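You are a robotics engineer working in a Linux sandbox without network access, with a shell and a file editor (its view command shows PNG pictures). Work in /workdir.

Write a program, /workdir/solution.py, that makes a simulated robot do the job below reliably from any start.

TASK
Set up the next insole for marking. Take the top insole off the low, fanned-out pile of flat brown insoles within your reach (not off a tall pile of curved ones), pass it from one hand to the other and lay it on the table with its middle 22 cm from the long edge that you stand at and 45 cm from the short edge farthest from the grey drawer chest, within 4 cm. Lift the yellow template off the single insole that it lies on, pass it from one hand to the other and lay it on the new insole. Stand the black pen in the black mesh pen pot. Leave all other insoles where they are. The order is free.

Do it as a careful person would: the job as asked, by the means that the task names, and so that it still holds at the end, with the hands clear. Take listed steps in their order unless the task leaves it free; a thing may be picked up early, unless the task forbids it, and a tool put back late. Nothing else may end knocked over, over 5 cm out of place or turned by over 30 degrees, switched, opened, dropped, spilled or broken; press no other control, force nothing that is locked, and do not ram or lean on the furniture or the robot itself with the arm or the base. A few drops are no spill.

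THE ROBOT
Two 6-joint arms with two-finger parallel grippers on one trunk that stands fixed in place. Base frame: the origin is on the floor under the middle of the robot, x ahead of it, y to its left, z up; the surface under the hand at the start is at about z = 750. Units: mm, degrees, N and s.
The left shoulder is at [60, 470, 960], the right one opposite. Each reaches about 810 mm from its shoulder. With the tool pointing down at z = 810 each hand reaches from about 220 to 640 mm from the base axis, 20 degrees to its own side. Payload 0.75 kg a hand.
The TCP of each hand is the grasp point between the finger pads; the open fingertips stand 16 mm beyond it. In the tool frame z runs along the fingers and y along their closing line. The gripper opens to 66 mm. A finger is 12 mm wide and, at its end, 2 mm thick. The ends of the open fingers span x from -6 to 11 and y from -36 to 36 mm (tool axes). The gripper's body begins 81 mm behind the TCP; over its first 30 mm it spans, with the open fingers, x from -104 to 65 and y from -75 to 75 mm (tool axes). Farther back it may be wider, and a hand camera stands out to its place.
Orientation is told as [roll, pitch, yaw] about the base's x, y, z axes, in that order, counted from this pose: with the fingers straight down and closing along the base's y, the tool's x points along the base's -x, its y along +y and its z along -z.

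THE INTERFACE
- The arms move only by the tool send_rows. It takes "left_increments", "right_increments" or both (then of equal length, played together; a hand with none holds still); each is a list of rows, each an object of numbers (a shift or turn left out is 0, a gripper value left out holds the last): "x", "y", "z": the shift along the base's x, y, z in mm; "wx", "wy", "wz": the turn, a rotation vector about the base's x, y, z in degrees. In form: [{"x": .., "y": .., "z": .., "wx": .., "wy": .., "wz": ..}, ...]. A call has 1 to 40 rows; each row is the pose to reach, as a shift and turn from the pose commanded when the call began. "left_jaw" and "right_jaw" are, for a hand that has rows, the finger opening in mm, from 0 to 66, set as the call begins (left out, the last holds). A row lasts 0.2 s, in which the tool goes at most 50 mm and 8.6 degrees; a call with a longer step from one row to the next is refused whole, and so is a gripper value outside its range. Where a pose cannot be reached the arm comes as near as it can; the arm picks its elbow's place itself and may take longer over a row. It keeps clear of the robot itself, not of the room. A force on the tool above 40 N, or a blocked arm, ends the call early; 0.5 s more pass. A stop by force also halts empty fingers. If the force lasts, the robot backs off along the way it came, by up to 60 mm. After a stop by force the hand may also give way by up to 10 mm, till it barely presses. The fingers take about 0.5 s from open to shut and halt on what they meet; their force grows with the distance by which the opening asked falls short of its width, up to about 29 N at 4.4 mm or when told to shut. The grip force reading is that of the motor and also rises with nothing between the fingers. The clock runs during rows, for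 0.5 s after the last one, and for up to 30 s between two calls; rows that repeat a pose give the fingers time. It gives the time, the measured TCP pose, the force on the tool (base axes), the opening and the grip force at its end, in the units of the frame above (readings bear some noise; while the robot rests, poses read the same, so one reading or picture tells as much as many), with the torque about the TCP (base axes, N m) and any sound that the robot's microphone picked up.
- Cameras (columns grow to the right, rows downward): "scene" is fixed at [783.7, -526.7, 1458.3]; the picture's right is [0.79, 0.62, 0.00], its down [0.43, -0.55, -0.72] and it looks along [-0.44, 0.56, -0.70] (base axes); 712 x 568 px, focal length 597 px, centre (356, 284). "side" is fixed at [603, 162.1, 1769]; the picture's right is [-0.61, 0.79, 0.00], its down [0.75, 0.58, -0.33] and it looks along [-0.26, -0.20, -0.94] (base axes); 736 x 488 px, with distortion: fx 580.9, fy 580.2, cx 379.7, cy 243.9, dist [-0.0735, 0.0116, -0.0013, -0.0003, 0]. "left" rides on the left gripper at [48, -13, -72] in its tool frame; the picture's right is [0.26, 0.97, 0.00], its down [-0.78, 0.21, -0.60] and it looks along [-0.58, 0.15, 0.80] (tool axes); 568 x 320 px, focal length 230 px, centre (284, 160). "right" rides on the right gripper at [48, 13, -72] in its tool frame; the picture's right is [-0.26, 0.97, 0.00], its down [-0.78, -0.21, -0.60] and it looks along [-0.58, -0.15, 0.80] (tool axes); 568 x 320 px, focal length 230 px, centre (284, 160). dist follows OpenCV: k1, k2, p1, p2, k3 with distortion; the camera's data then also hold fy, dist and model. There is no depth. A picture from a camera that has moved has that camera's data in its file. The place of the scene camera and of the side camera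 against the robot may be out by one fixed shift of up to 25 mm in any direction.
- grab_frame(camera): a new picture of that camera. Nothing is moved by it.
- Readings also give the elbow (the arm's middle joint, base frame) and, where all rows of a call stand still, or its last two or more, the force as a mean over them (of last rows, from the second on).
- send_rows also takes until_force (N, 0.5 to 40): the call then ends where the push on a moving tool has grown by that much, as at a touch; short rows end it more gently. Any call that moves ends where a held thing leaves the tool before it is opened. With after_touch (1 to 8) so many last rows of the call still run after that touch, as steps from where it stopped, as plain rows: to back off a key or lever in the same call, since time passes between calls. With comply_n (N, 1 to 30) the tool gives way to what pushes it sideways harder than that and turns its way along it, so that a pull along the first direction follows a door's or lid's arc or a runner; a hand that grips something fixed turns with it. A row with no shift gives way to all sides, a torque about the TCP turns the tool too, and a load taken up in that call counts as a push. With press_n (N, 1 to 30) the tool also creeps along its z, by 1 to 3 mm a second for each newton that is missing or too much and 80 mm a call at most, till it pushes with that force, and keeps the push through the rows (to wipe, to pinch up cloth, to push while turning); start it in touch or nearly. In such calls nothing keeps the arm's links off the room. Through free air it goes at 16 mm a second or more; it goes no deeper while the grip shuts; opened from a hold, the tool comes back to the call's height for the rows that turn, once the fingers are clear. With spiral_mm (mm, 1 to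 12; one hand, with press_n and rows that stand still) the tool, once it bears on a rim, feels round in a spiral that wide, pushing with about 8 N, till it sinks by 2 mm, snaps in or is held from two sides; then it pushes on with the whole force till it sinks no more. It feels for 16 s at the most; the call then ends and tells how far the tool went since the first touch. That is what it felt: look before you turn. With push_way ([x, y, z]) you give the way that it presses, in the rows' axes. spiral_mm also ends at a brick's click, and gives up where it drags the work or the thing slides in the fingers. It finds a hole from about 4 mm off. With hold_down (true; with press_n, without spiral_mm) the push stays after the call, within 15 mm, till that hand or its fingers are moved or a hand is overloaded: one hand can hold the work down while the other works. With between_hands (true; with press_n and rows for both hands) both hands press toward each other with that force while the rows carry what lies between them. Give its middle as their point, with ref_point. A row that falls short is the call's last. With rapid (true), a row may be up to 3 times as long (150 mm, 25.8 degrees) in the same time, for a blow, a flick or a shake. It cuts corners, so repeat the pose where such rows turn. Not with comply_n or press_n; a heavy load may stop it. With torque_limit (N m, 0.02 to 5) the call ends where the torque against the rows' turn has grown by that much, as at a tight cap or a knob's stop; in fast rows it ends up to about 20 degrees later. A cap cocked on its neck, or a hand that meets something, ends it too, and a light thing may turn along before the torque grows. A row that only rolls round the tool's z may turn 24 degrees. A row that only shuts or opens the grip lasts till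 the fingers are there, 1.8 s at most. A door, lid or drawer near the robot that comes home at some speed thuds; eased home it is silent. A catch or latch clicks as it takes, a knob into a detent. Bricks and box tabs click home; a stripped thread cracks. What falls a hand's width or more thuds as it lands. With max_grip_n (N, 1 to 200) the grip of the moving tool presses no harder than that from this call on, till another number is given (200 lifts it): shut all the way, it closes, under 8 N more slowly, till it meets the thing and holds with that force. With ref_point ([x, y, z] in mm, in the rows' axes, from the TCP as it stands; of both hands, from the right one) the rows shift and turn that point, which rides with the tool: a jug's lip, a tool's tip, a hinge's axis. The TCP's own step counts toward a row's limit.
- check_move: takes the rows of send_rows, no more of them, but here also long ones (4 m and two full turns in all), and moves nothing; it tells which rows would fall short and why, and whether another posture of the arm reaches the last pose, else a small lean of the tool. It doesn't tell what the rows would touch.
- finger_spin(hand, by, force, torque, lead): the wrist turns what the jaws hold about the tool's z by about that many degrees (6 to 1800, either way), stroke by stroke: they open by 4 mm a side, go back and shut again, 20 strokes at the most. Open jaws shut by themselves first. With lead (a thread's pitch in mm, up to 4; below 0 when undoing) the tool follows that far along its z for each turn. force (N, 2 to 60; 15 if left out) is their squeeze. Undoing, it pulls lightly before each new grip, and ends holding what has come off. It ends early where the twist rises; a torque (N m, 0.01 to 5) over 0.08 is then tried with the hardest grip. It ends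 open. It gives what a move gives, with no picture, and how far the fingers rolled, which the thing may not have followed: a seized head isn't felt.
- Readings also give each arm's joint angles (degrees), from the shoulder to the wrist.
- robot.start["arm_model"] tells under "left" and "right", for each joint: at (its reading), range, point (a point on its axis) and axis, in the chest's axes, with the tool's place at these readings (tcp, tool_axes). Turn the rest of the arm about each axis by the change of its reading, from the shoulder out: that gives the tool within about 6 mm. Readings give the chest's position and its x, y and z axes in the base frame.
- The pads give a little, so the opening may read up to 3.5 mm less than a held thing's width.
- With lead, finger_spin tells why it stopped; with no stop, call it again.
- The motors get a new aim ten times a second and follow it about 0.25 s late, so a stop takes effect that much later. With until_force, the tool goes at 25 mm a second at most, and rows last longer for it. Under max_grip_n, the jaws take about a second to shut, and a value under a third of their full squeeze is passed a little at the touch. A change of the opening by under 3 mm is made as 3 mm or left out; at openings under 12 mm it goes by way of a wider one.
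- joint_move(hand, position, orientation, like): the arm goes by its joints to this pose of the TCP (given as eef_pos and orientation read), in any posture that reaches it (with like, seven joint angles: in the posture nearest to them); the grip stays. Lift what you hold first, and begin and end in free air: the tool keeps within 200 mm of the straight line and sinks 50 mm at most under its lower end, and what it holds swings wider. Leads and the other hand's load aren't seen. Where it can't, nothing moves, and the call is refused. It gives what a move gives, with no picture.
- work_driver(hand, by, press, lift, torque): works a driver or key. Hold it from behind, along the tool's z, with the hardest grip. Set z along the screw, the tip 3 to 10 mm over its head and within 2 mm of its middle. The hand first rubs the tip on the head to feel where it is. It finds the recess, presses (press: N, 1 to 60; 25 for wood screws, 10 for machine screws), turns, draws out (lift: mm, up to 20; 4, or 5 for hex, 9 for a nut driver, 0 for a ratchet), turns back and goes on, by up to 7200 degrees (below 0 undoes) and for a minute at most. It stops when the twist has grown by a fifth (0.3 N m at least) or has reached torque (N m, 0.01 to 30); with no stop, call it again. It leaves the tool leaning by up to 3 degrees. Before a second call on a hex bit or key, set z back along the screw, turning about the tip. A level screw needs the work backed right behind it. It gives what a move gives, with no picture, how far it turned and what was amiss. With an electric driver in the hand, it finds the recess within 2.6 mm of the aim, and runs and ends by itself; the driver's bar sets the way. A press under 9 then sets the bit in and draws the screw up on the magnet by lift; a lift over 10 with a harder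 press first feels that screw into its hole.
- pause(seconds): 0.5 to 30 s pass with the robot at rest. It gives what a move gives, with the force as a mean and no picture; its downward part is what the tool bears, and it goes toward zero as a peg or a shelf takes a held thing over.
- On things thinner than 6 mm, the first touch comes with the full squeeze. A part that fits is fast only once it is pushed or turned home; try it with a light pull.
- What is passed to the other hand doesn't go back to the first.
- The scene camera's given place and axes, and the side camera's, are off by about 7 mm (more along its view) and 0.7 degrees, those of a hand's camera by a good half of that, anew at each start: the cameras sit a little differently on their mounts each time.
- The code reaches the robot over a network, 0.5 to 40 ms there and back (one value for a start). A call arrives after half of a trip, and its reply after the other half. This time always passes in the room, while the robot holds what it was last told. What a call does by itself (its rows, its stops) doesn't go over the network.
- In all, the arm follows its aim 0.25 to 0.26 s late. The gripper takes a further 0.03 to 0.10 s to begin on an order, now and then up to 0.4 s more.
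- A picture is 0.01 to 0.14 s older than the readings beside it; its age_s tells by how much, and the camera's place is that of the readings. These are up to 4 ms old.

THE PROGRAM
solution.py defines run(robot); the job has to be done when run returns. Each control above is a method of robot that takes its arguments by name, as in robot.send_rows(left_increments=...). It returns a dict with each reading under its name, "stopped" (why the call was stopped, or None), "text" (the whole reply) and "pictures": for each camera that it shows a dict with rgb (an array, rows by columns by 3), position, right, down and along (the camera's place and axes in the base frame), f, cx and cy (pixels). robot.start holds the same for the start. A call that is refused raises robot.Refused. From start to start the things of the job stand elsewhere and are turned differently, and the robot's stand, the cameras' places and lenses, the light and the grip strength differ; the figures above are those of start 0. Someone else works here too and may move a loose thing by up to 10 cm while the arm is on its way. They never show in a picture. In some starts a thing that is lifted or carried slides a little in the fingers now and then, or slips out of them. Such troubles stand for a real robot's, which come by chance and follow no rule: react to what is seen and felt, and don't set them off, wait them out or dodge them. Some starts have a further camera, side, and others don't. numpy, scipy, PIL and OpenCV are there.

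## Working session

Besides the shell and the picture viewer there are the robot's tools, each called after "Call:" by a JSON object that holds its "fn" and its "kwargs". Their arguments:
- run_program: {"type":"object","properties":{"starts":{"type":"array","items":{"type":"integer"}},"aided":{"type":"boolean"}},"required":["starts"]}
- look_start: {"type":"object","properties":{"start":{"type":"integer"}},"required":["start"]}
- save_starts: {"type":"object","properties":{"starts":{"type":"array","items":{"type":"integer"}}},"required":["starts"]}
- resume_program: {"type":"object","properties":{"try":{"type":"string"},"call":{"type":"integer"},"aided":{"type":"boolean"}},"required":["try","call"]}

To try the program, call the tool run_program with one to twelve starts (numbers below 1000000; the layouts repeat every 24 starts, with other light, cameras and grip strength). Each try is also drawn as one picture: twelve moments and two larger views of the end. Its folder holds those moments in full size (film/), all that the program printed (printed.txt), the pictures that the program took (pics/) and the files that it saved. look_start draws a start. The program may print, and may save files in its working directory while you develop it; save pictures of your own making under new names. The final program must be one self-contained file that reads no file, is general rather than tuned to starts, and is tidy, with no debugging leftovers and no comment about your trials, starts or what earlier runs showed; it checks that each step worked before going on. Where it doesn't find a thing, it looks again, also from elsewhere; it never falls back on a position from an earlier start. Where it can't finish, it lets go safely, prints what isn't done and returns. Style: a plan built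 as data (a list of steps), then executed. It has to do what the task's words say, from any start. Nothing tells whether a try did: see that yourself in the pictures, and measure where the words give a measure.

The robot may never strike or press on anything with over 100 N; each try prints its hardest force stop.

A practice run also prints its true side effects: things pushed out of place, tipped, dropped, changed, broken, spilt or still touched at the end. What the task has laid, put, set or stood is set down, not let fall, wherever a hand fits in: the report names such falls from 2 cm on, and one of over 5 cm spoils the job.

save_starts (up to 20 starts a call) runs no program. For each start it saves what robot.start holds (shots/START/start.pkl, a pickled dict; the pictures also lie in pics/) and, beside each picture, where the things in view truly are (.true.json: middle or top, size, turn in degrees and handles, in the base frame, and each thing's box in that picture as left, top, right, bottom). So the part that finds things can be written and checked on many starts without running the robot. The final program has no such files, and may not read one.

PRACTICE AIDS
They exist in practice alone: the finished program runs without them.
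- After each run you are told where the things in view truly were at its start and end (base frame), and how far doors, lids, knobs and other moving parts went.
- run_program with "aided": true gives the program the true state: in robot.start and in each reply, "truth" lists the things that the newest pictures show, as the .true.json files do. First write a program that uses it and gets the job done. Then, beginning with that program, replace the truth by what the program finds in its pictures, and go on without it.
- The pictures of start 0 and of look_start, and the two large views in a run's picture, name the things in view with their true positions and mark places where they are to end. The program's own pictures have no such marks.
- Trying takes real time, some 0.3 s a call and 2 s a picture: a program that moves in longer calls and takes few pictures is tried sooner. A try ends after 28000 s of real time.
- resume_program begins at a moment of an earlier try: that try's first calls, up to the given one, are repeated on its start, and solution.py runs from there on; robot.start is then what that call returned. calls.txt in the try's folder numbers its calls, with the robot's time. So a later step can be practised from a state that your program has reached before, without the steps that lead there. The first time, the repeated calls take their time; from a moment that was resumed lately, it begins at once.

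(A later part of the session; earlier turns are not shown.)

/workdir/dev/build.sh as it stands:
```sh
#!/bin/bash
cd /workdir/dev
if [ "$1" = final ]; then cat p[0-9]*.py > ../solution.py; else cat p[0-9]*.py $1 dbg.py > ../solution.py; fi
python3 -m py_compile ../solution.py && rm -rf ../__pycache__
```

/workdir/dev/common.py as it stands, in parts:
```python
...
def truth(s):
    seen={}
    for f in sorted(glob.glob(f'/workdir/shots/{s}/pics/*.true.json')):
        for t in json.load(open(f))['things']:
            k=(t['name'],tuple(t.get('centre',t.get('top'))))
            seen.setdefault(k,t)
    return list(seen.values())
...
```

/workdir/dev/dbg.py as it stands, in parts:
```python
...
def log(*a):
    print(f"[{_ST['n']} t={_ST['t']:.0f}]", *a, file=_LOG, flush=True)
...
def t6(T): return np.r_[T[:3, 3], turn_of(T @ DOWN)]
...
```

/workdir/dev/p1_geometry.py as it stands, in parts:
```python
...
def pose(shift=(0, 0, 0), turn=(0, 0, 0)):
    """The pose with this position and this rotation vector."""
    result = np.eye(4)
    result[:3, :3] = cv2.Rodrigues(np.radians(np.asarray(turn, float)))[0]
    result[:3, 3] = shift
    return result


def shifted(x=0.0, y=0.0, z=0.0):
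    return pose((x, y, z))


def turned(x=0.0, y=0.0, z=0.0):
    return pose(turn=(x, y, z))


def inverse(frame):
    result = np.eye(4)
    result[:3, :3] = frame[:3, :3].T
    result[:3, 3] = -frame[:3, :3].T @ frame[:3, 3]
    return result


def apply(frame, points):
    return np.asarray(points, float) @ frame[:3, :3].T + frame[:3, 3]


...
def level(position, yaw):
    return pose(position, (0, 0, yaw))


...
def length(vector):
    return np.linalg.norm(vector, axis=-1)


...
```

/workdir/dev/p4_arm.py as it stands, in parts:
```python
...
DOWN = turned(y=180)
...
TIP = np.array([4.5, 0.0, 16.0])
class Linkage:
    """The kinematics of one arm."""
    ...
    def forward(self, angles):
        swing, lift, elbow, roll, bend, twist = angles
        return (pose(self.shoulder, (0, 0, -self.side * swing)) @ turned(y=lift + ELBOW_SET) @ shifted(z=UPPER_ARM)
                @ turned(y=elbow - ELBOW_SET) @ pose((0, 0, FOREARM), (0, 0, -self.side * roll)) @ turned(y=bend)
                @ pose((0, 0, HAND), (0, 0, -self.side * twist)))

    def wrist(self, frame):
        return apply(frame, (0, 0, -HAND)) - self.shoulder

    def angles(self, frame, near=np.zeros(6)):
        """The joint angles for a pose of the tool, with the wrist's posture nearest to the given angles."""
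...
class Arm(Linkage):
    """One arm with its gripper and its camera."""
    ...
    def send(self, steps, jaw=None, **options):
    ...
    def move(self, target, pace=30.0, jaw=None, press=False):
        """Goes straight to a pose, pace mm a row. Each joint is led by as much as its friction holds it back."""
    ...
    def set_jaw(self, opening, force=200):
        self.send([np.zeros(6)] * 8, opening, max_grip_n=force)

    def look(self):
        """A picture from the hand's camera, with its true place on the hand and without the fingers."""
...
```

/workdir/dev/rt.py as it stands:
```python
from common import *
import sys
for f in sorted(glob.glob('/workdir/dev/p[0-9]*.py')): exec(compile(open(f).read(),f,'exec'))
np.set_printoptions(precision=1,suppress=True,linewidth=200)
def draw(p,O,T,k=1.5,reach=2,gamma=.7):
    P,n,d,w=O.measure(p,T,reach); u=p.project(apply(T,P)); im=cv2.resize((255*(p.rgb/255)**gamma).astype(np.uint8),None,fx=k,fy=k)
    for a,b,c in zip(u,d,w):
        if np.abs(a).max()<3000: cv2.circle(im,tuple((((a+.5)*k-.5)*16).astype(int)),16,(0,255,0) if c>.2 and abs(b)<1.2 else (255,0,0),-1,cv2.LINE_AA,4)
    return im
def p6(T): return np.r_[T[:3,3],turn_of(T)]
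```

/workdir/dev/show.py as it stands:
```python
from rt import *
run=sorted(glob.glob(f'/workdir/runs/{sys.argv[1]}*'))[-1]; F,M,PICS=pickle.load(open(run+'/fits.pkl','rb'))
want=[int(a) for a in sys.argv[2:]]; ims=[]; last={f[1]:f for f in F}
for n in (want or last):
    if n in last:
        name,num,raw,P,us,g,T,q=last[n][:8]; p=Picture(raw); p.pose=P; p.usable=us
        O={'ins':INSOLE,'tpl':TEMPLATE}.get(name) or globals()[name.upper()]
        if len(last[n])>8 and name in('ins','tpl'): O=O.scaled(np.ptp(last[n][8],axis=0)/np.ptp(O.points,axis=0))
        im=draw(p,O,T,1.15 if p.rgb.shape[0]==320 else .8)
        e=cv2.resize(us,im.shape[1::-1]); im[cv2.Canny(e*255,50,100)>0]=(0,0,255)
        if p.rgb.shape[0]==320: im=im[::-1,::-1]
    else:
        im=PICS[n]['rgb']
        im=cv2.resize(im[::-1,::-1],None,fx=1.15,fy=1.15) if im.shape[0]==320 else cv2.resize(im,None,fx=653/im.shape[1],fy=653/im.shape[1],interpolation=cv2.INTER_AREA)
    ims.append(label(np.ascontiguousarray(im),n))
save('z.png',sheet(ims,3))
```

```bash
cd /workdir; cat runs/013_start2/log.txt; echo; cat runs/013_start22/log.txt
```

```text
[1 t=3] r move 195 -> [ 304.5 -330.   966.     0.    -0.     0. ] err [-3.8 -1.   1.3  0.  -0.1  0.1] F [12.3, 8.3, 3.3] op 66.0
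[2 t=5] l move 183 -> [364.5 201.  976.    0.   -0.    0. ] err [-2.7  2.4 -8.   0.4  0.8  0.4] F [6.2, -5.5, 5.4] op 66.0
[3 t=5]   truth r(410,261,796 y0 t0)
[3 t=5] cal True [ 0.3 -1.7  4.6  0.  -0.  -0. ]
[4 t=7] l move 76 -> [314.5 261.  956.    0.   -0.    0. ] err [-2.5  2.9  1.9  0.   0.4 -0.1] F [11.0, -9.8, 1.3] op 66.0
[5 t=7]   fit ins pic 5 [388.7 257.5 786.7  -3.8   5.6   5. ] d [-21.3  -3.5  -3.3  -3.8   5.6   5. ] q=0.98
[6 t=9] l move 110 -> [361.4 256.6 860.    9.8   5.4   5.2] err [-0.2  2.4  2.4 -0.5 -0.2  0.4] F [-11.8, 8.1, 0.4] op 66.0
[7 t=9]   fit ins pic 7 [405.8 265.9 795.6  -0.5  -0.9   6. ] d [ 1.2 -3.1  0.9 -0.4 -0.9  1.2] q=0.95
[8 t=11] l move 31 -> [362.3 252.9 832.4   9.2   4.6   6.5] err [-1.9  1.7 -1.3  0.1  0.3 -0.1] F [4.2, -1.0, 5.4] op 66.0
[9 t=11]   fit ins pic 9 [404.3 266.9 795.7  -0.1  -1.3   6.6] d [-1.5  1.   0.1  0.4 -0.4  0.6] q=0.93
[10 t=13] l move 13 -> [360.9 253.2 818.1   9.6   4.3   7.1] err [-2.5  2.7 -3.   0.2  0.2  0.1] F [3.0, -1.6, 5.1] op 66.0
[11 t=13]   fit ins pic 11 [404.1 267.7 795.3  -0.1  -1.6   6.8] d [-0.2  0.8 -0.4  0.  -0.3  0.2] q=0.90
[11 t=13] rel [-52.3  -4.1   5.7  10.2   5.4   0.2]
[12 t=14] l move 4 -> [360.1 258.8 817.4   9.6   4.    7.3] err [-2.6  2.9 -3.9  0.5  0.4  0.1] F [11.8, -9.4, -5.5] op 66.0
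[13 t=14]   truth r(410,262,796 y-1 t0)
[13 t=14]   fit ins pic 13 [404.9 269.4 795.5   0.2  -1.8   6.2] d [ 0.7  1.7  0.2  0.3 -0.2 -0.6] q=0.95
[13 t=14] rel [-53.2  -0.2   4.5  10.2   5.5   1.1]
[14 t=17] l move 4 -> [360.7 262.3 811.1   2.9   3.4   6.3] err [-2.4  2.8  0.4 -0.  -0.1  0.6] F [12.0, -7.0, -3.3] op 66.0
[15 t=17]   truth r(411,263,795 y-2 t0)
[15 t=17]   fit ins pic 15 [407.6 270.5 795.3   0.2  -1.7   5.1] d [ 2.7  1.1 -0.2  0.   0.1 -1. ] q=0.91
[15 t=17] rel [-54.7  -0.6   2.3   2.9   4.9   1.7]
[16 t=19] !! stopped stopped in row 6 (left hand): the held thing left the tool; the commanded pose is now the measured one
[16 t=19] l jaw 52 -> 53.4 3.7 moved [ 0.1 -0.8  0.8 -0.2 -0.3 -0. ]
[17 t=19]   truth r(411,260,795 y-5 t0)
[18 t=22] l jaw 0 -> 41.1 26.6 moved [-0.7 -1.3 -0.  -0.3 -0.   0.2]
[19 t=24] l move 25 -> [358.3 262.2 837.8   2.3   3.    7. ] err [-1.   1.  -3.7  0.4  0.4  0.8] F [-1.3, 0.1, -9.6] op 40.1
[20 t=24]   truth r(409,263,817 y-2 t0)
[20 t=24]   fit ins pic 20 [406.1 266.5 816.2  -1.1   0.7   3.6] d [-0.6 -5.4  0.  -1.7  1.9 -2.3] q=0.43
[20 t=24] rel [-54.   -0.3   1.4   3.7   2.5   4.2]
[21 t=27] l move 261 -> [386.2   3.5 847.2   3.1   3.3  29.2] err [-2.4 -0.4 -9.8  0.8 -0.1 -0.3] F [-19.5, 25.7, -0.6] op 40.1
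[22 t=28] l move 15 -> [386.2   3.5 822.2   3.1   3.3  29.2] err [-3.5  1.3 -8.2  0.9  0.4  0.2] F [4.5, -6.4, 5.0] op 40.1
[23 t=29] l move 9 -> [386.2   3.5 822.2   3.1   3.3  29.2] err [-0.2  1.  -3.9  0.3  0.3 -0.3] F [-8.6, 10.8, -5.1] op 40.1
[24 t=31] l move 4 -> [386.2   3.5 822.2   3.1   3.3  29.2] err [-3.1  1.6 -8.2  0.6  0.6  0.3] F [22.3, -27.3, -2.9] op 40.1
[25 t=32] l move 9 -> [386.2   3.5 822.2   3.1   3.3  29.2] err [ 1.2  0.8 -0.7  0.4  0.   0.2] F [9.2, -11.6, -3.8] op 40.1
[26 t=32]   truth r(433,21,804 y23 t2)
[26 t=32]   fit ins pic 26 [430.1  25.8 803.8   1.   -2.   24.1] d [-1.4 -0.2 -0.8  1.  -1.7 -1. ] q=0.79
[26 t=32] rel [-52.5  -1.5   4.    3.6   4.5   5.1]
[27 t=35] r move 226 -> [ 253.4 -116.4  912.4   10.5  -46.3   22.5] err [-2.5 -0.7 -4.8 -0.5  0.3  0.2] F [-0.5, -13.4, 2.6] op 66.0
[28 t=35]   truth r(433,21,805 y23 t2)
[28 t=35] cal False [-1.3  1.5  0.4 -0.1 -0.   0.1]
[29 t=37] r move 85 -> [279.8 -43.6 875.6  10.5 -46.3  22.5] err [-0.7 -1.7 -4.8 -0.4  0.3  0. ] F [-4.1, -13.7, 3.3] op 66.0
[30 t=37]   truth r(434,21,805 y23 t2)
[30 t=37]   fit ins pic 30 [428.7  33.8 802.9  -3.3  -2.3  24.8] d [-1.4  8.  -0.9 -4.2 -1.2  0.6] q=0.90
[31 t=39] r move 59 -> [312.8 -16.1 832.1  10.5 -46.3  22.5] err [-1.5  1.2 -5.2 -0.4  0.   0.1] F [-5.0, -14.3, 5.3] op 66.0
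[32 t=39]   truth r(434,21,806 y23 t2)
[32 t=39]   fit ins pic 32 [432.4  34.6 805.4   1.5  -1.6  24. ] d [ 4.3 -2.4 -0.2  0.4  0.5 -0.2] q=0.65
[33 t=40] r move 9 -> [317.1 -18.4 832.5  10.9 -45.9  22.2] err [ 0.1 -3.1 -9.7 -0.9  0.3  0.2] F [3.9, 15.8, -9.6] op 66.0
[34 t=40]   truth r(434,20,806 y23 t2)
[34 t=40]   fit ins pic 34 [430.7  33.1 805.4   1.3  -2.   24.1] d [-1.8 -1.5  0.1 -0.1 -0.5  0.1] q=0.67
[35 t=42] r move 9 -> [315.2 -20.  831.7  10.7 -46.4  22.4] err [ 0.4 -0.9 -0.7 -0.2  0.  -0.2] F [6.3, 13.9, -9.1] op 66.0
[36 t=42]   truth r(434,20,807 y23 t2)
[36 t=42]   fit ins pic 36 [430.7  33.6 805.9   1.2  -2.   24.1] d [ 0.   0.5  0.4 -0.   0.1  0. ] q=0.72
[37 t=44] r move 28 -> [334.  -10.9 813.3  10.7 -46.3  22.4] err [ 1.3  0.4  4.4  0.4 -0.6  0.1] F [-4.9, -12.3, 6.3] op 66.0
[38 t=44]   fit ins pic 38 [431.5  31.4 805.9   2.1  -1.8  23.9] d [ 0.8 -2.3  0.   0.8  0.3 -0.2] q=0.64
[38 t=44] rel [-96.4   1.    1.4  -0.6 -45.6   0.6]
[40 t=46] r jaw 0 -> 36.0 30.2 moved [ 3.   0.3  0.9  0.5 -0.2 -0.3]
[41 t=46]   truth r(436,22,810 y23 t3)
[42 t=49] l jaw 66 -> 66.0 0.0 moved [ 2.7  0.4  3.  -0.5 -0.4  0.2]
[43 t=49]   truth r(436,23,809 y23 t3)
[44 t=51] l move 25 -> [394.4   5.7 849.8   2.9   2.9  29.5] err [ 1.6 -0.5  3.2  0.1 -0.3 -0.2] F [-6.6, 7.5, -6.2] op 66.0
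[45 t=53] l move 100 -> [406.   65.2 933.    2.9   2.6  29.3] err [ 3.2 -2.5  2.   0.2 -0.   0.3] F [18.9, -22.5, 1.6] op 66.0
[46 t=55] l move 207 -> [364.5 261.  976.    0.   -0.    0. ] err [-1.2  3.7  9.6 -0.9  0.7 -0.2] F [13.3, -7.7, 3.1] op 66.0
[47 t=55]   truth r(435,23,808 y23 t3)
[47 t=55]   fit ins pic 47 [432.8  33.9 807.5   4.4  -1.8  24.8] d [1.8 2.  2.9 2.  0.3 0.9] q=0.57
[47 t=55] rel [-96.2   0.6   0.5  -2.7 -45.4   0.2]
[48 t=57] r move 78 -> [368.8 -75.7 789.9   3.3 -45.5  14.4] err [-0.6 -3.6 -1.1 -0.5  0.3  0.3] F [1.4, 4.7, 3.9] op 38.3
[49 t=58] r move 4 -> [368.8 -75.7 789.9   3.3 -45.5  14.4] err [-0.7 -2.8 -1.1 -0.3  0.2 -0.1] F [-4.1, -12.6, 5.7] op 38.3
[50 t=60] r move 3 -> [368.8 -75.7 789.9   3.3 -45.5  14.4] err [-0.4  0.2  0.2 -0.2  0.1 -0. ] F [-5.3, -14.2, 5.4] op 38.3
[51 t=60]   truth r(471,-61,779 y13 t3)
[52 t=62] r move 30 -> [368.8 -75.7 759.9   3.3 -45.5  14.4] err [ 2.8  4.5 11.4  1.4 -1.1 -0.3] F [-8.5, -13.5, 17.6] op 38.0
[53 t=62]   truth r(475,-57,763 y13 t3)
[53 t=62]   fit ins pic 53 [473.9 -44.1 760.2   1.2  -0.7  14.3] d [ 0.9  2.   1.2 -0.1  0.6 -0.3] q=0.57
[54 t=63] !! stopped stopped in row 1 (right hand): the force on the tool passed its limit at 61 N (the readings are from after the stop); the commanded pose is now the measured one
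[54 t=63] r jaw 66 -> 59.6 0.4 moved [ 2.4 -2.1  0.6 -0.1 -0.  -0.8]
[55 t=66] r move 30 -> [352.4 -78.1 792.4   3.9 -46.8  12.9] err [ 3.4  0.3 12.8  0.8 -1.2 -0.7] F [7.0, 12.6, -10.0] op 59.6
[56 t=67] r move 60 -> [355.8 -77.8 865.2   4.2 -48.   11.9] err [ 3.8  4.7 11.   1.  -1.  -0.4] F [-0.4, -2.1, -10.8] op 59.6
[57 t=67]   truth r(478,-59,756 y13 t0)
[57 t=67]   fit ins pic 57 [467.4 -42.9 754.2   1.5   1.2  16.6] d [-6.5  1.1 -6.  -0.   1.9  2.3] q=0.88

[1 t=3] r move 192 -> [ 304.5 -330.   966.     0.    -0.     0. ] err [-1.   0.2  3.   0.   0.1 -0.1] F [11.8, 8.0, 2.8] op 65.9
[2 t=5] l move 172 -> [364.5 201.  976.    0.   -0.    0. ] err [ 0.1  2.4 -1.7  0.3  0.5  0.1] F [13.0, -13.8, 2.9] op 65.9
[3 t=5]   truth r(410,261,796 y0 t0)
[3 t=5] cal True [ 0.3  1.7  2.8  0.  -0.  -0.1]
[4 t=7] l move 78 -> [314.5 261.  956.    0.   -0.    0. ] err [ 0.7  2.9  2.5 -0.3 -0.1  0.1] F [12.5, -11.1, 2.0] op 65.9
[5 t=7]   fit ins pic 5 [404.1 258.1 793.7  -0.4   2.1  -0.9] d [-5.9 -2.9  3.7 -0.4  2.1 -0.9] q=0.97
[6 t=9] l move 110 -> [366.  251.2 862.4  10.    4.9  -0.5] err [-1.7  1.1  4.  -0.5 -0.3 -0. ] F [-13.0, 9.9, -0.4] op 65.9
[7 t=9]   fit ins pic 7 [408.9 259.1 794.6  -0.5   0.1  -0.6] d [-1.3 -0.1 -2.6 -0.5  0.1  0.3] q=0.97
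[8 t=10] l move 35 -> [364.7 251.2 832.    9.5   5.   -0.2] err [-2.3  0.7 -1.4 -0.2  0.1 -0.2] F [3.7, -3.4, 6.2] op 65.9
[9 t=10]   fit ins pic 9 [408.2 259.1 794.3  -0.7  -0.3  -0.6] d [-0.7  0.1 -0.3 -0.1 -0.4  0. ] q=0.94
[10 t=12] l move 14 -> [363.9 251.2 817.5   9.4   4.6  -0.2] err [-2.1  2.4 -4.2  0.1  0.3 -0.1] F [3.3, -0.6, 6.3] op 65.9
[11 t=12]   fit ins pic 11 [407.9 259.2 793.8  -0.4  -0.6  -0.7] d [-0.3  0.  -0.5  0.3 -0.3 -0.1] q=0.89
[11 t=12] rel [-52.1  -3.5   5.1   9.8   5.6   0.4]
[12 t=14] l move 4 -> [363.5 256.1 816.6   9.7   4.3  -0.2] err [-1.8  2.9 -4.2  0.7  0.6  0. ] F [11.9, -10.8, -5.4] op 65.9
[13 t=14]   truth r(411,262,796 y-1 t0)
[13 t=14]   fit ins pic 13 [408.  260.6 794.   -0.1  -0.7  -1.6] d [ 0.1  1.5  0.3  0.2 -0.1 -0.9] q=0.95
[13 t=14] rel [-52.1  -0.2   3.9  10.4   5.7   1.4]
[14 t=17] l move 3 -> [363.6 259.6 810.5   2.9   4.2  -1.4] err [-1.6  1.8 -0.2 -0.2 -0.2  0.3] F [14.4, -8.8, -5.1] op 65.9
[15 t=17]   truth r(411,263,796 y-2 t0)
[15 t=17]   fit ins pic 15 [408.9 261.8 793.3  -0.2  -0.8  -2.7] d [ 0.9  1.2 -0.8 -0.  -0.1 -1.1] q=0.92
[15 t=17] rel [-52.4  -1.8   2.5   2.8   4.9   1.6]
[16 t=19] l jaw 52 -> 53.2 6.2 moved [-0.3 -0.7  0.5 -0.3  0.1  0.3]
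[17 t=19]   truth r(411,262,796 y-3 t0)
[18 t=21] l jaw 0 -> 43.5 23.4 moved [-0.7 -0.6  0.5 -0.1  0.1 -0.2]
[19 t=23] l move 25 -> [361.1 260.4 836.6   2.3   4.3  -1.1] err [-1.1  2.2 -1.4  0.1 -0.1 -0.1] F [-1.6, 0.5, -10.6] op 42.4
[20 t=23]   truth r(409,261,820 y-6 t1)
[20 t=23]   fit ins pic 20 [405.  259.9 814.5  -1.5   3.9  -4.9] d [-2.7 -4.1 -2.8 -1.3  4.9 -2.2] q=0.27
[20 t=23] rel [-51.2  -1.    1.9   3.8   0.3   3.9]
[21 t=26] l move 261 -> [388.5   3.7 847.9   3.7   1.1  28.9] err [ 4.6  0.4 -5.6  1.5 -0.7 -0.1] F [-22.0, 30.6, -2.9] op 39.7
[22 t=28] !! stopped stopped in row 4 (left hand): the force on the tool passed its limit at 40 N (the readings are from after the stop); the commanded pose is now the measured one
[22 t=28] l move 20 -> [388.5   3.7 822.9   3.7   1.1  28.9] err [ -2.2   4.8 -19.3   1.7   0.7   0.1] F [-12.1, 15.8, -1.1] op 39.7
```

View /workdir/runs/013_start2/film.png

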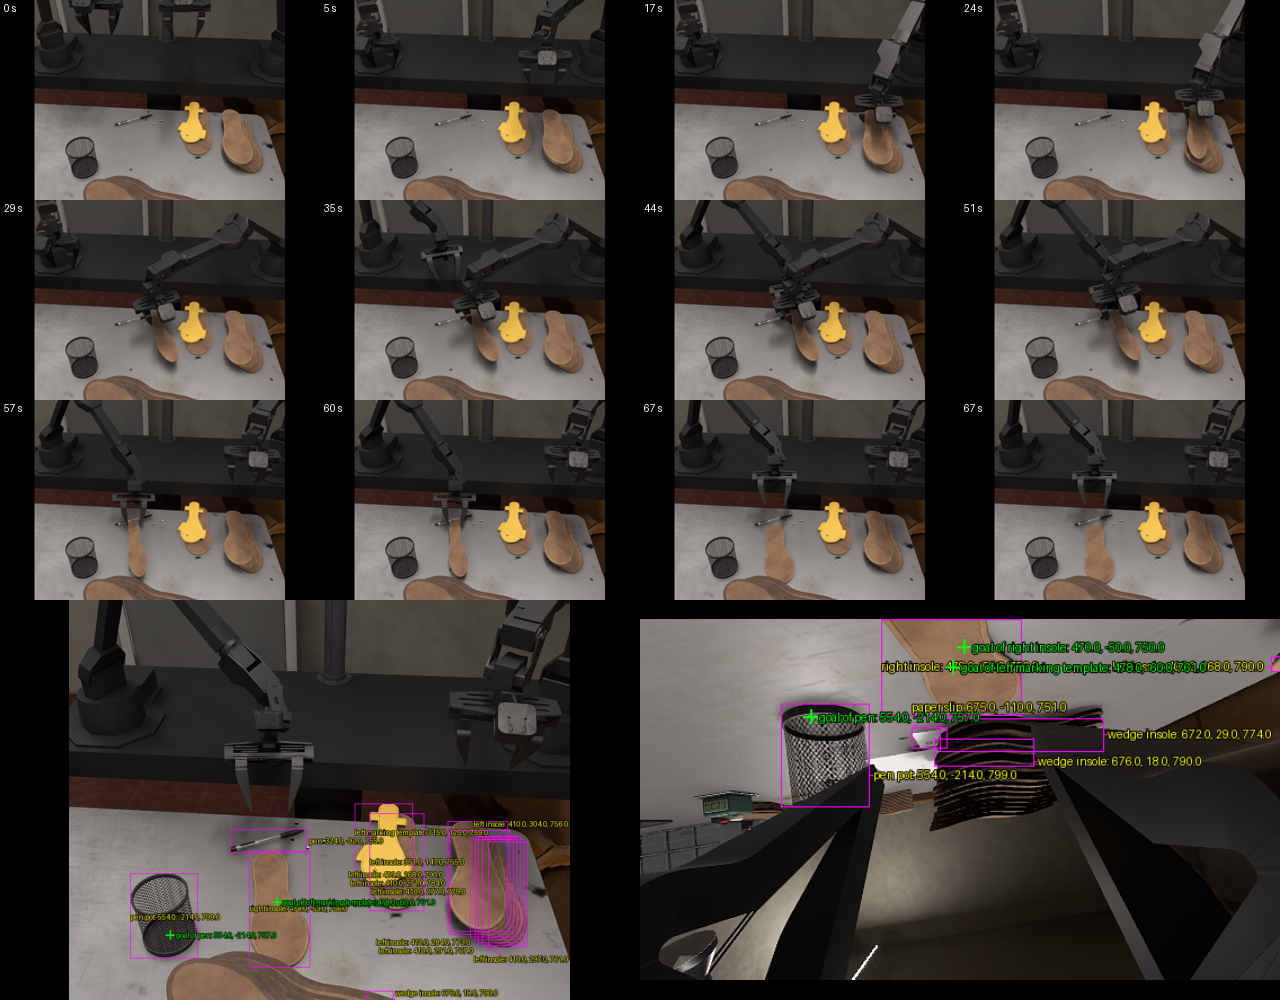

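```bash
cd /workdir/dev; python3 show.py 013_start2/ 11 15 17 20 26 28 30 32 38 41 47 53 2>&1 || python3 show.py 013_start2 11 15 17 20 26 28 30 32 38 41 47 53
```

```text
Traceback (most recent call last):
  File "/workdir/dev/show.py", line 2, in <module>
    run=sorted(glob.glob(f'/workdir/runs/{sys.argv[1]}*'))[-1]; F,M,PICS=pickle.load(open(run+'/fits.pkl','rb'))
                                                                                     ~~~~^^^^^^^^^^^^^^^^^^^^^^
NotADirectoryError: [Errno 20] Not a directory: '/workdir/runs/013_start2/solution.py/fits.pkl'Traceback (most recent call last):
  File "/workdir/dev/show.py", line 13, in <module>
    im=PICS[n]['rgb']
       ~~~~^^^
KeyError: 26
```

```bash
cd /workdir/dev; sed -i "s#run=sorted(glob.glob(f'/workdir/runs/{sys.argv\[1\]}\*'))\[-1\]#run=sorted(glob.glob(f'/workdir/runs/{sys.argv[1]}*'))[0]#" show.py; python3 show.py 013_start2 11 15 17 20 26 28 30 32 38 41 47 53
```

```text
(no output)
```

View /workdir/view/z.png

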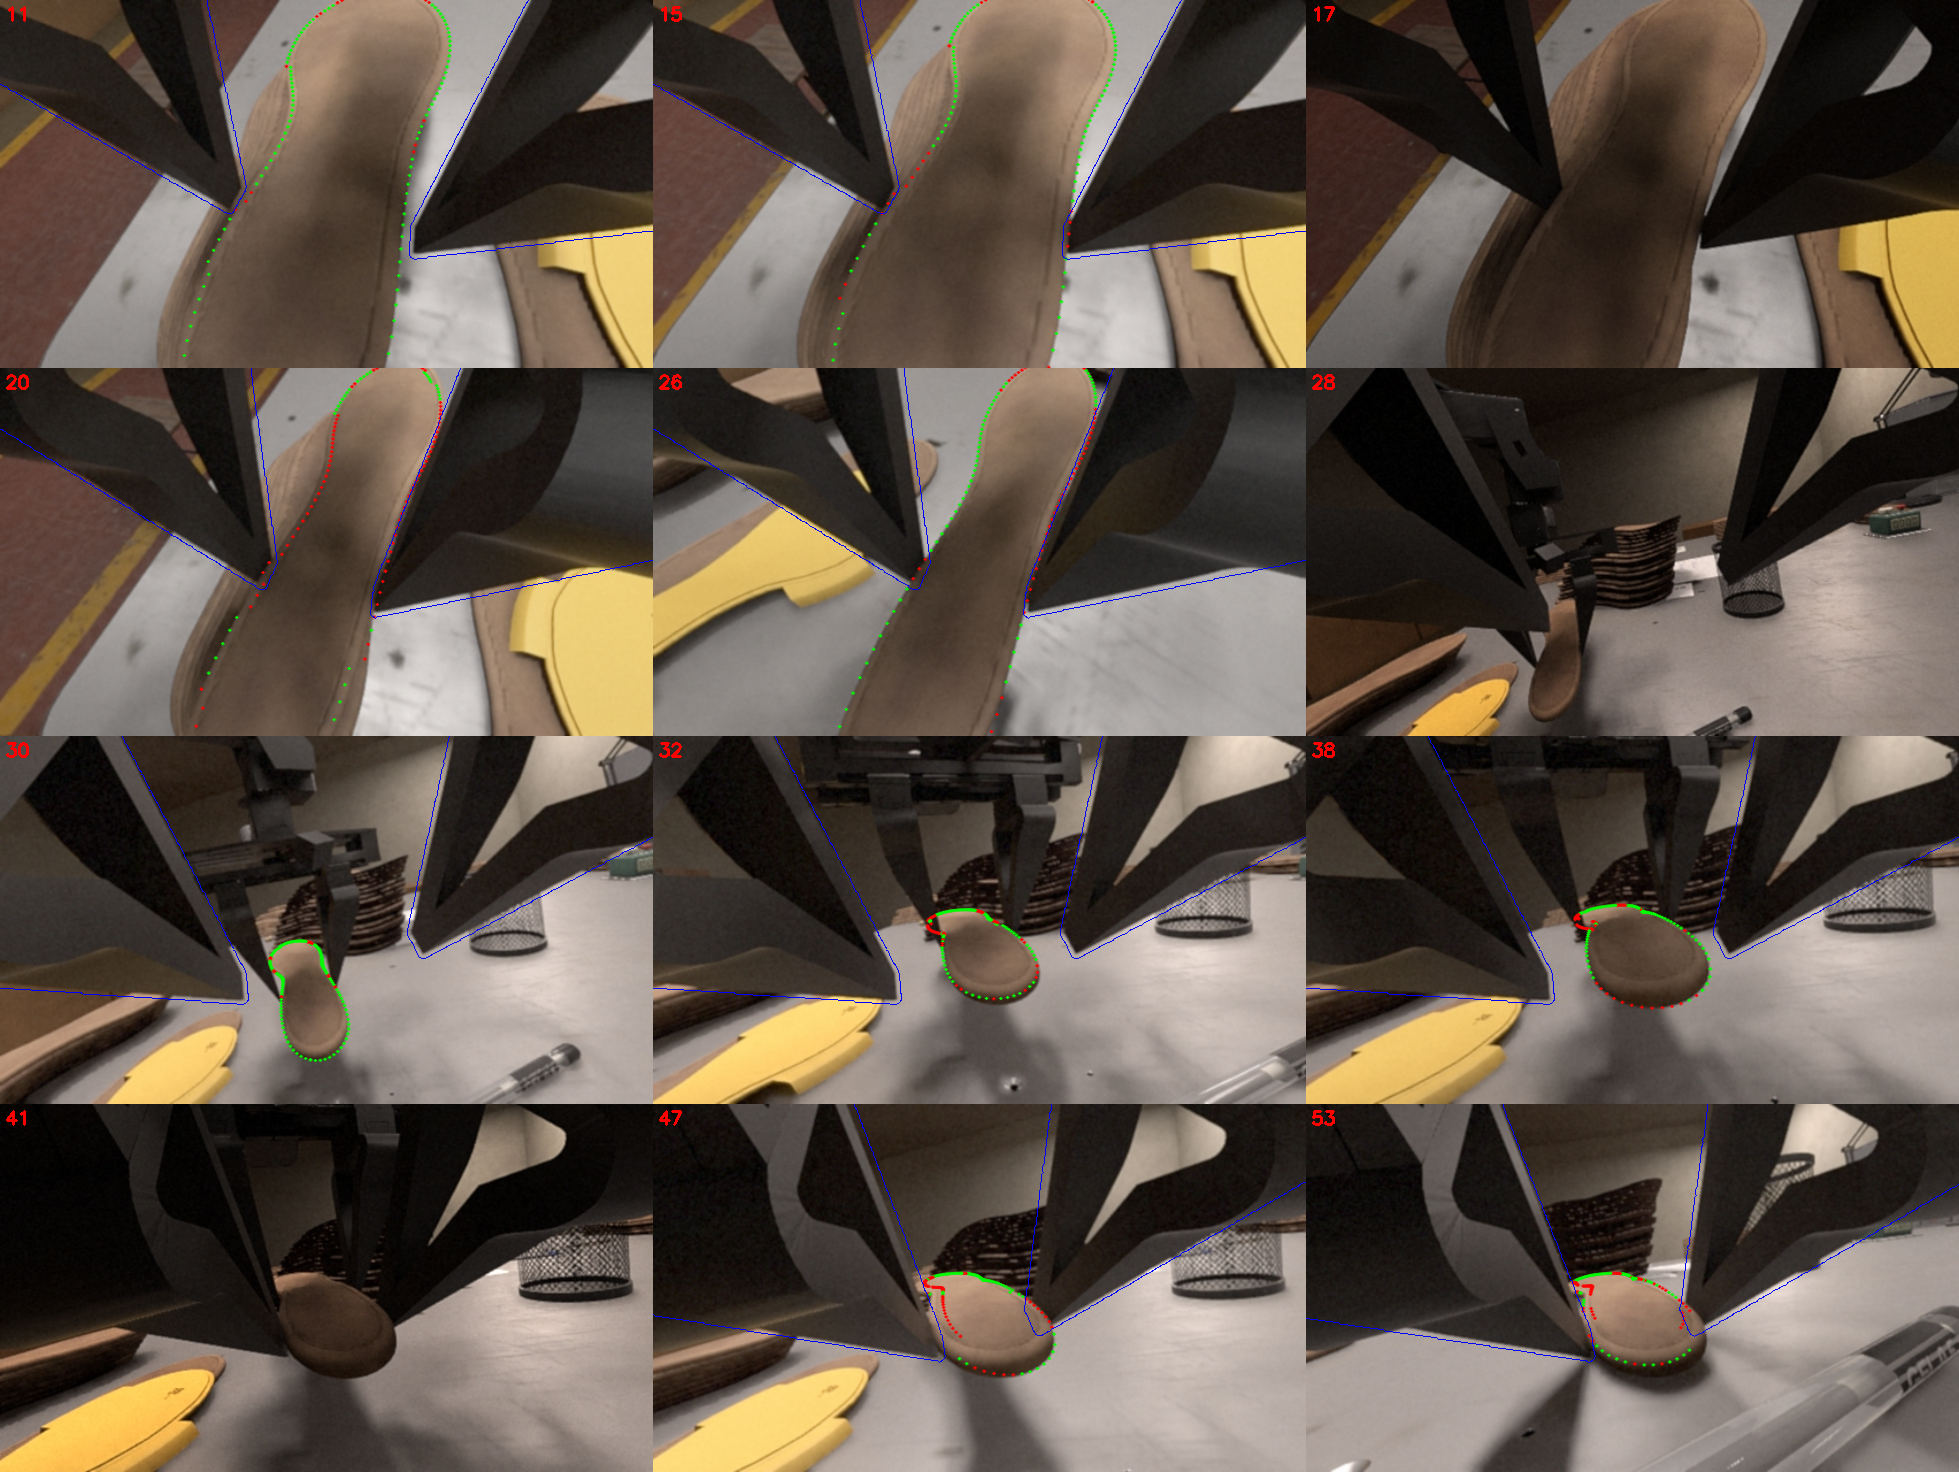

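```bash
cd /workdir; cat > solution.py <<'E'
def show(tag, r):
    print(tag, r["right_eef_pos"], r["right_force"], r["right_opening"], r["right_grasp_force"], r["stopped"])
def run(robot):
    show("start", robot.start)
    for k in range(4):
        show("up4", robot.send_rows(right_increments=[{"z": 4}] * 3))
    show("open", robot.send_rows(right_increments=[{}] * 6, right_jaw=66))
    show("up", robot.send_rows(right_increments=[{"x": -10*k, "z": 10*k} for k in range(1,6)]))
E
```

```text
(no output)
```

Call:
{"fn": "resume_program", "kwargs": {"try": "013_start2", "call": 52}}

```text
start 2: the program ran to its end; ended at 70 s after 6 calls; force stops 0; side effects: none; picture: runs/014_start2/film.png
truly, at the start (base frame, mm): right insole middle [410.0, 261.0, 796.0], turned 0.0 degrees; table marking spot top [500.0, -20.0, 750.0], turned -90.0 degrees; left marking template middle [315.0, 125.0, 759.0], turned -5.0 degrees; pen middle [324.0, -92.0, 755.0], turned -63.0 degrees; pen pot middle [554.0, -214.0, 799.0], turned -69.0 degrees; left insole middle [351.0, 147.0, 755.0], turned -3.0 degrees; left insole middle [410.0, 264.0, 790.0], turned 0.0 degrees; left insole middle [410.0, 269.0, 784.0], turned 0.0 degrees; left insole middle [410.0, 276.0, 778.0], turned 0.0 degrees; left insole middle [410.0, 283.0, 773.0], turned 0.0 degrees; left insole middle [410.0, 290.0, 767.0], turned 0.0 degrees; left insole middle [410.0, 297.0, 761.0], turned 0.0 degrees; left insole middle [410.0, 304.0, 756.0], turned 0.0 degrees
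truly, at the end (base frame, mm): right insole middle [474.0, -59.0, 756.0], turned 13.0 degrees; table marking spot top [500.0, -20.0, 750.0], turned -90.0 degrees; left marking template middle [315.0, 125.0, 759.0], turned -5.0 degrees; pen middle [324.0, -92.0, 755.0], turned -63.0 degrees; pen pot middle [554.0, -214.0, 799.0], turned -69.0 degrees; left insole middle [409.0, 268.0, 790.0], turned -2.0 degrees; left insole middle [410.0, 271.0, 784.0], turned 0.0 degrees; left insole middle [410.0, 277.0, 779.0], turned 0.0 degrees; left insole middle [410.0, 284.0, 773.0], turned 0.0 degrees; left insole middle [410.0, 291.0, 767.0], turned 0.0 degrees; left insole middle [410.0, 297.0, 761.0], turned 0.0 degrees; left insole middle [351.0, 147.0, 755.0], turned -3.0 degrees; left insole middle [410.0, 304.0, 756.0], turned 0.0 degrees; paper slip middle [675.0, -110.0, 751.0], its own corners [[638.0, -85.0, 750.0], [638.0, -135.0, 750.0], [712.0, -135.0, 750.0], [712.0, -85.0, 750.0]], 100% lying open; wedge insole middle [676.0, 18.0, 790.0], turned -100.0 degrees; wedge insole middle [672.0, 29.0, 774.0], turned -98.0 degrees
start [371.7, -71.3, 771.3] [-8.7, -14.2, 16.7] 38.0 33.3 None
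up4 [371.8, -71.3, 771.4] [-4.7, -7.3, 10.2] 38.1 32.7 None
up4 [371.9, -71.4, 771.6] [-0.7, -3.3, 4.7] 38.3 32.7 None
up4 [371.7, -71.8, 771.7] [1.7, 3.2, -0.3] 38.4 32.9 None
up4 [371.1, -72.8, 771.7] [4.8, 9.0, -0.5] 38.4 33.4 None
open [371.6, -74.8, 773.0] [2.2, 3.6, -1.0] 66.0 0.1 None
up [322.2, -74.8, 813.6] [5.7, 13.2, -10.2] 66.0 0.0 None
```

```bash
cd /workdir/dev; cat > pen1.py <<'E'
from rt import *
def grip(x, y, z, lean, roll=0.0, yaw=0.0):
    return level((x, y, z), yaw) @ turned(x=roll) @ turned(y=-lean) @ DOWN @ shifted(*-TIP)
R=Linkage('right')
for s in range(24):
    T={t['name']:t for t in truth(s)}
    if 'pen pot' not in T or 'pen' not in T: print(s,'missing'); continue
    pen=np.array(T['pen']['centre']); pot=np.array(T['pen pot']['centre']); pot[2]=750
    out=[]
    for yaw in (117,-63):
        P=level(pen,yaw); G=grip(-55,0,-3,30); A=P@G
        loc=apply(inverse(P@shifted(-55)),pot)
        out.append(f"yaw{yaw} span {length(R.wrist(A)):.0f} q {R.angles(A)[3:].round()} pot@{loc[:2].round()}")
    best=[]
    for h in range(90,300,10):
        U=level(pot,h)@shifted(z=78)@turned(y=90); 
        m=[]
        for dz in (0,120):
            B=shifted(z=dz)@U@G; q=R.angles(B); m.append((length(R.wrist(B)),*q[3:]))
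        m=np.array(m)
        if m[:,0].max()<578 and np.abs(m[:,3]).max()<160 and m[:,2].min()>20: best.append(h)
    print(s,pot[:2],'d',round(length(pot[:2]-R.shoulder[:2])),out,best)
E
python3 pen1.py
```

```text
0 [ 584. -209.] d 585 ['yaw117 span 411 q [  45.   45. -116.] pot@[-167. -179.]', 'yaw-63 span 554 q [-22.  86. 139.] pot@[277. 179.]'] [140, 150, 160, 170, 240, 250, 260, 270]
1 [ 554. -266.] d 534 ['yaw117 span 429 q [  40.   50. -120.] pot@[-137. -104.]', 'yaw-63 span 529 q [-24.  78. 135.] pot@[247. 104.]'] [120, 130, 140, 150, 160, 250, 260, 270, 280, 290]
2 [ 554. -214.] d 556 ['yaw117 span 411 q [  45.   45. -116.] pot@[-158. -150.]', 'yaw-63 span 554 q [-22.  86. 139.] pot@[268. 150.]'] [130, 140, 150, 160, 170, 250, 260, 270, 280]
3 [ 486. -268.] d 471 ['yaw117 span 411 q [  45.   45. -116.] pot@[-175.  -64.]', 'yaw-63 span 554 q [-22.  86. 139.] pot@[285.  64.]'] [100, 110, 120, 130, 140, 150, 160, 250, 260, 270, 280, 290]
4 [ 622. -220.] d 615 ['yaw117 span 522 q [  35.   59. -103.] pot@[-193.  -96.]', 'yaw-63 span 640 q [-25. 105. 123.] pot@[303.  96.]'] [150, 160, 170, 240, 250, 260]
5 [ 523. -317.] d 488 ['yaw117 span 429 q [  40.   50. -120.] pot@[-169.  -53.]', 'yaw-63 span 529 q [-24.  78. 135.] pot@[279.  53.]'] [100, 110, 120, 130, 140, 150, 240, 250, 260, 270, 280, 290]
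6 [ 566. -165.] d 591 ['yaw117 span 453 q [  40.   51. -113.] pot@[ -97. -138.]', 'yaw-63 span 573 q [-23.  89. 133.] pot@[207. 138.]'] [140, 150, 160, 170, 250, 260, 270, 280]
7 [ 637. -217.] d 630 ['yaw117 span 496 q [  36.   57. -110.] pot@[-153. -133.]', 'yaw-63 span 596 q [-25.  95. 125.] pot@[263. 133.]'] [150, 160, 170, 240, 250, 260]
8 [ 590. -311.] d 553 ['yaw117 span 385 q [  45.   45. -123.] pot@[-216. -160.]', 'yaw-63 span 508 q [-23.  76. 141.] pot@[326. 160.]'] [120, 130, 140, 150, 160, 240, 250, 260, 270]
9 [ 574. -342.] d 530 ['yaw117 span 363 q [  44.   45. -130.] pot@[-192. -155.]', 'yaw-63 span 462 q [-25.  69. 142.] pot@[302. 155.]'] [110, 120, 130, 140, 150, 240, 250, 260, 270, 280]
10 [ 454. -283.] d 436 ['yaw117 span 429 q [  40.   50. -120.] pot@[-107.   -7.]', 'yaw-63 span 529 q [-24.  78. 135.] pot@[217.   7.]'] [90, 100, 110, 120, 130, 140, 150, 160, 250, 260, 270, 280, 290]
11 [ 556. -324.] d 517 ['yaw117 span 457 q [  36.   57. -122.] pot@[-123.  -58.]', 'yaw-63 span 511 q [-28.  72. 131.] pot@[233.  58.]'] [110, 120, 130, 140, 150, 240, 250, 260, 270, 280]
12 [ 680. -278.] d 649 ['yaw117 span 475 q [  36.   57. -116.] pot@[-182. -166.]', 'yaw-63 span 553 q [-26.  81. 129.] pot@[292. 166.]'] [150, 160, 170, 230, 240, 250]
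13 [ 490. -174.] d 522 ['yaw117 span 411 q [  45.   45. -116.] pot@[ -93. -111.]', 'yaw-63 span 554 q [-22.  86. 139.] pot@[203. 111.]'] [130, 140, 150, 160, 170, 260, 270, 280, 290]
14 [ 597. -224.] d 591 ['yaw117 span 541 q [  33.   66. -106.] pot@[-118.  -50.]', 'yaw-63 span 622 q [-26. 102. 117.] pot@[228.  50.]'] [140, 150, 160, 170, 240, 250, 260, 270]
15 [ 620. -240.] d 605 ['yaw117 span 541 q [  33.   66. -106.] pot@[-143.  -63.]', 'yaw-63 span 622 q [-26. 102. 117.] pot@[253.  63.]'] [140, 150, 160, 170, 240, 250, 260]
16 [ 537. -261.] d 521 ['yaw117 span 453 q [  40.   51. -113.] pot@[-170.  -69.]', 'yaw-63 span 573 q [-23.  89. 133.] pot@[280.  69.]'] [120, 130, 140, 150, 160, 250, 260, 270, 280, 290]
17 [ 604. -214.] d 601 ['yaw117 span 522 q [  35.   59. -103.] pot@[-180.  -82.]', 'yaw-63 span 640 q [-25. 105. 123.] pot@[290.  82.]'] [140, 150, 160, 170, 240, 250, 260, 270]
18 [ 752. -224.] d 734 ['yaw117 span 541 q [  33.   66. -106.] pot@[-189. -188.]', 'yaw-63 span 622 q [-26. 102. 117.] pot@[299. 188.]'] []
19 [ 662. -287.] d 629 ['yaw117 span 521 q [  33.   65. -113.] pot@[-160. -102.]', 'yaw-63 span 581 q [-27.  87. 122.] pot@[270. 102.]'] [140, 150, 160, 230, 240, 250]
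20 [ 445. -288.] d 426 ['yaw117 span 385 q [  45.   45. -123.] pot@[-130.  -42.]', 'yaw-63 span 508 q [-23.  76. 141.] pot@[240.  42.]'] [90, 100, 110, 120, 130, 140, 150, 160, 250, 260, 270, 280, 290]
21 [ 543. -199.] d 554 ['yaw117 span 522 q [  35.   59. -103.] pot@[-139.  -35.]', 'yaw-63 span 640 q [-25. 105. 123.] pot@[249.  35.]'] [130, 140, 150, 160, 170, 250, 260, 270, 280, 290]
22 [ 538. -237.] d 532 ['yaw117 span 411 q [  45.   45. -116.] pot@[-171. -125.]', 'yaw-63 span 554 q [-22.  86. 139.] pot@[281. 125.]'] [120, 130, 140, 150, 160, 250, 260, 270, 280, 290]
23 [ 515. -254.] d 504 ['yaw117 span 411 q [  45.   45. -116.] pot@[-176.  -97.]', 'yaw-63 span 554 q [-22.  86. 139.] pot@[286.  97.]'] [110, 120, 130, 140, 150, 160, 250, 260, 270, 280, 290]
```

```bash
cd /workdir/dev; cat > x7.py <<'E'

def keep(A):
    p = A.look(); _FITS.append(("view", p.num, p.raw, p.pose.copy(), p.usable, A.pose, A.pose, 0, dict(_ST["truth"]))); return p

def vantage(A, point, height, headings):
    for lean in (0, 10, 20, 30, 40):
        for h in headings:
            V = level(point, h) @ turned(y=-lean) @ grip(-0.55 * height - 4, 0, height, 0)
            if length(A.wrist(V)) < 565 and A.angles(V)[4] > 20: return V

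def run(robot):
    L, R = Arm(robot, "left"), Arm(robot, "right")
    tr = _ST["truth"]; _ST["watch"] = ("pen", "pen pot")
    pen = np.array(tr["pen"]["centre"]); pot = np.array(tr["pen pot"]["centre"]) * (1, 1, 0) + (0, 0, 750)
    az = np.degrees(np.arctan2(pot[1] + 470, pot[0] - 60))
    L.move(grip(330, 300, 1000, 0))
    R.move(grip(380, -250, 1050, -25)); keep(R)
    R.move(vantage(R, pot + (0, 0, 50), 170, (az,))); keep(R); log("cal", R.calibrated)
    R.move(vantage(R, pot + (0, 0, 50), 110, (az,))); keep(R)
    P = level(pen, tr["pen"]["yaw"] + 180); lean = 15
    R.move(vantage(R, pen, 200, (70,))); keep(R)
    G = grip(-52, 0, -5, lean)
    R.move(shifted(z=120) @ P @ G); keep(R)
    R.move(shifted(z=45) @ P @ G); keep(R)
    R.move(shifted(z=15) @ P @ G, jaw=36); keep(R)
    R.move(shifted(z=-8) @ P @ G, 5, press=True); keep(R)
    R.move(shifted(z=0.5) @ R.pose, 5)
    R.set_jaw(0); keep(R)
    R.move(shifted(z=30) @ R.pose, 8); keep(R)
    R.move(shifted(z=130) @ R.pose); keep(R)
    U = level(pot, az + 180 - 40) @ shifted(z=78) @ turned(y=80)
    R.move(shifted(z=125) @ U @ G); keep(R)
    robot.grab_frame(camera="scene")
    R.move(shifted(z=80) @ U @ G, 10); keep(R)
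    R.move(shifted(z=10) @ U @ G, 10); keep(R)
    for k in range(4):
        R.aim = R.angles(shifted(z=-4) @ R.forward(R.aim), R.aim); R.send([(0, 0, -4, 0, 0, 0)] * 2); log("step", t6(R.pose), _ST["last"]["right_force"])
    keep(R)
    R.set_jaw(45); keep(R)
    R.move(R.pose @ shifted(z=-60), 8); keep(R)
    R.move(shifted(z=100) @ R.pose); keep(R)
    R.move(vantage(R, pot + (0, 0, 50), 170, (az + 40,))); keep(R)
    robot.grab_frame(camera="scene")
E
./build.sh "x0.py x7.py"
```

```text
(no output)
```

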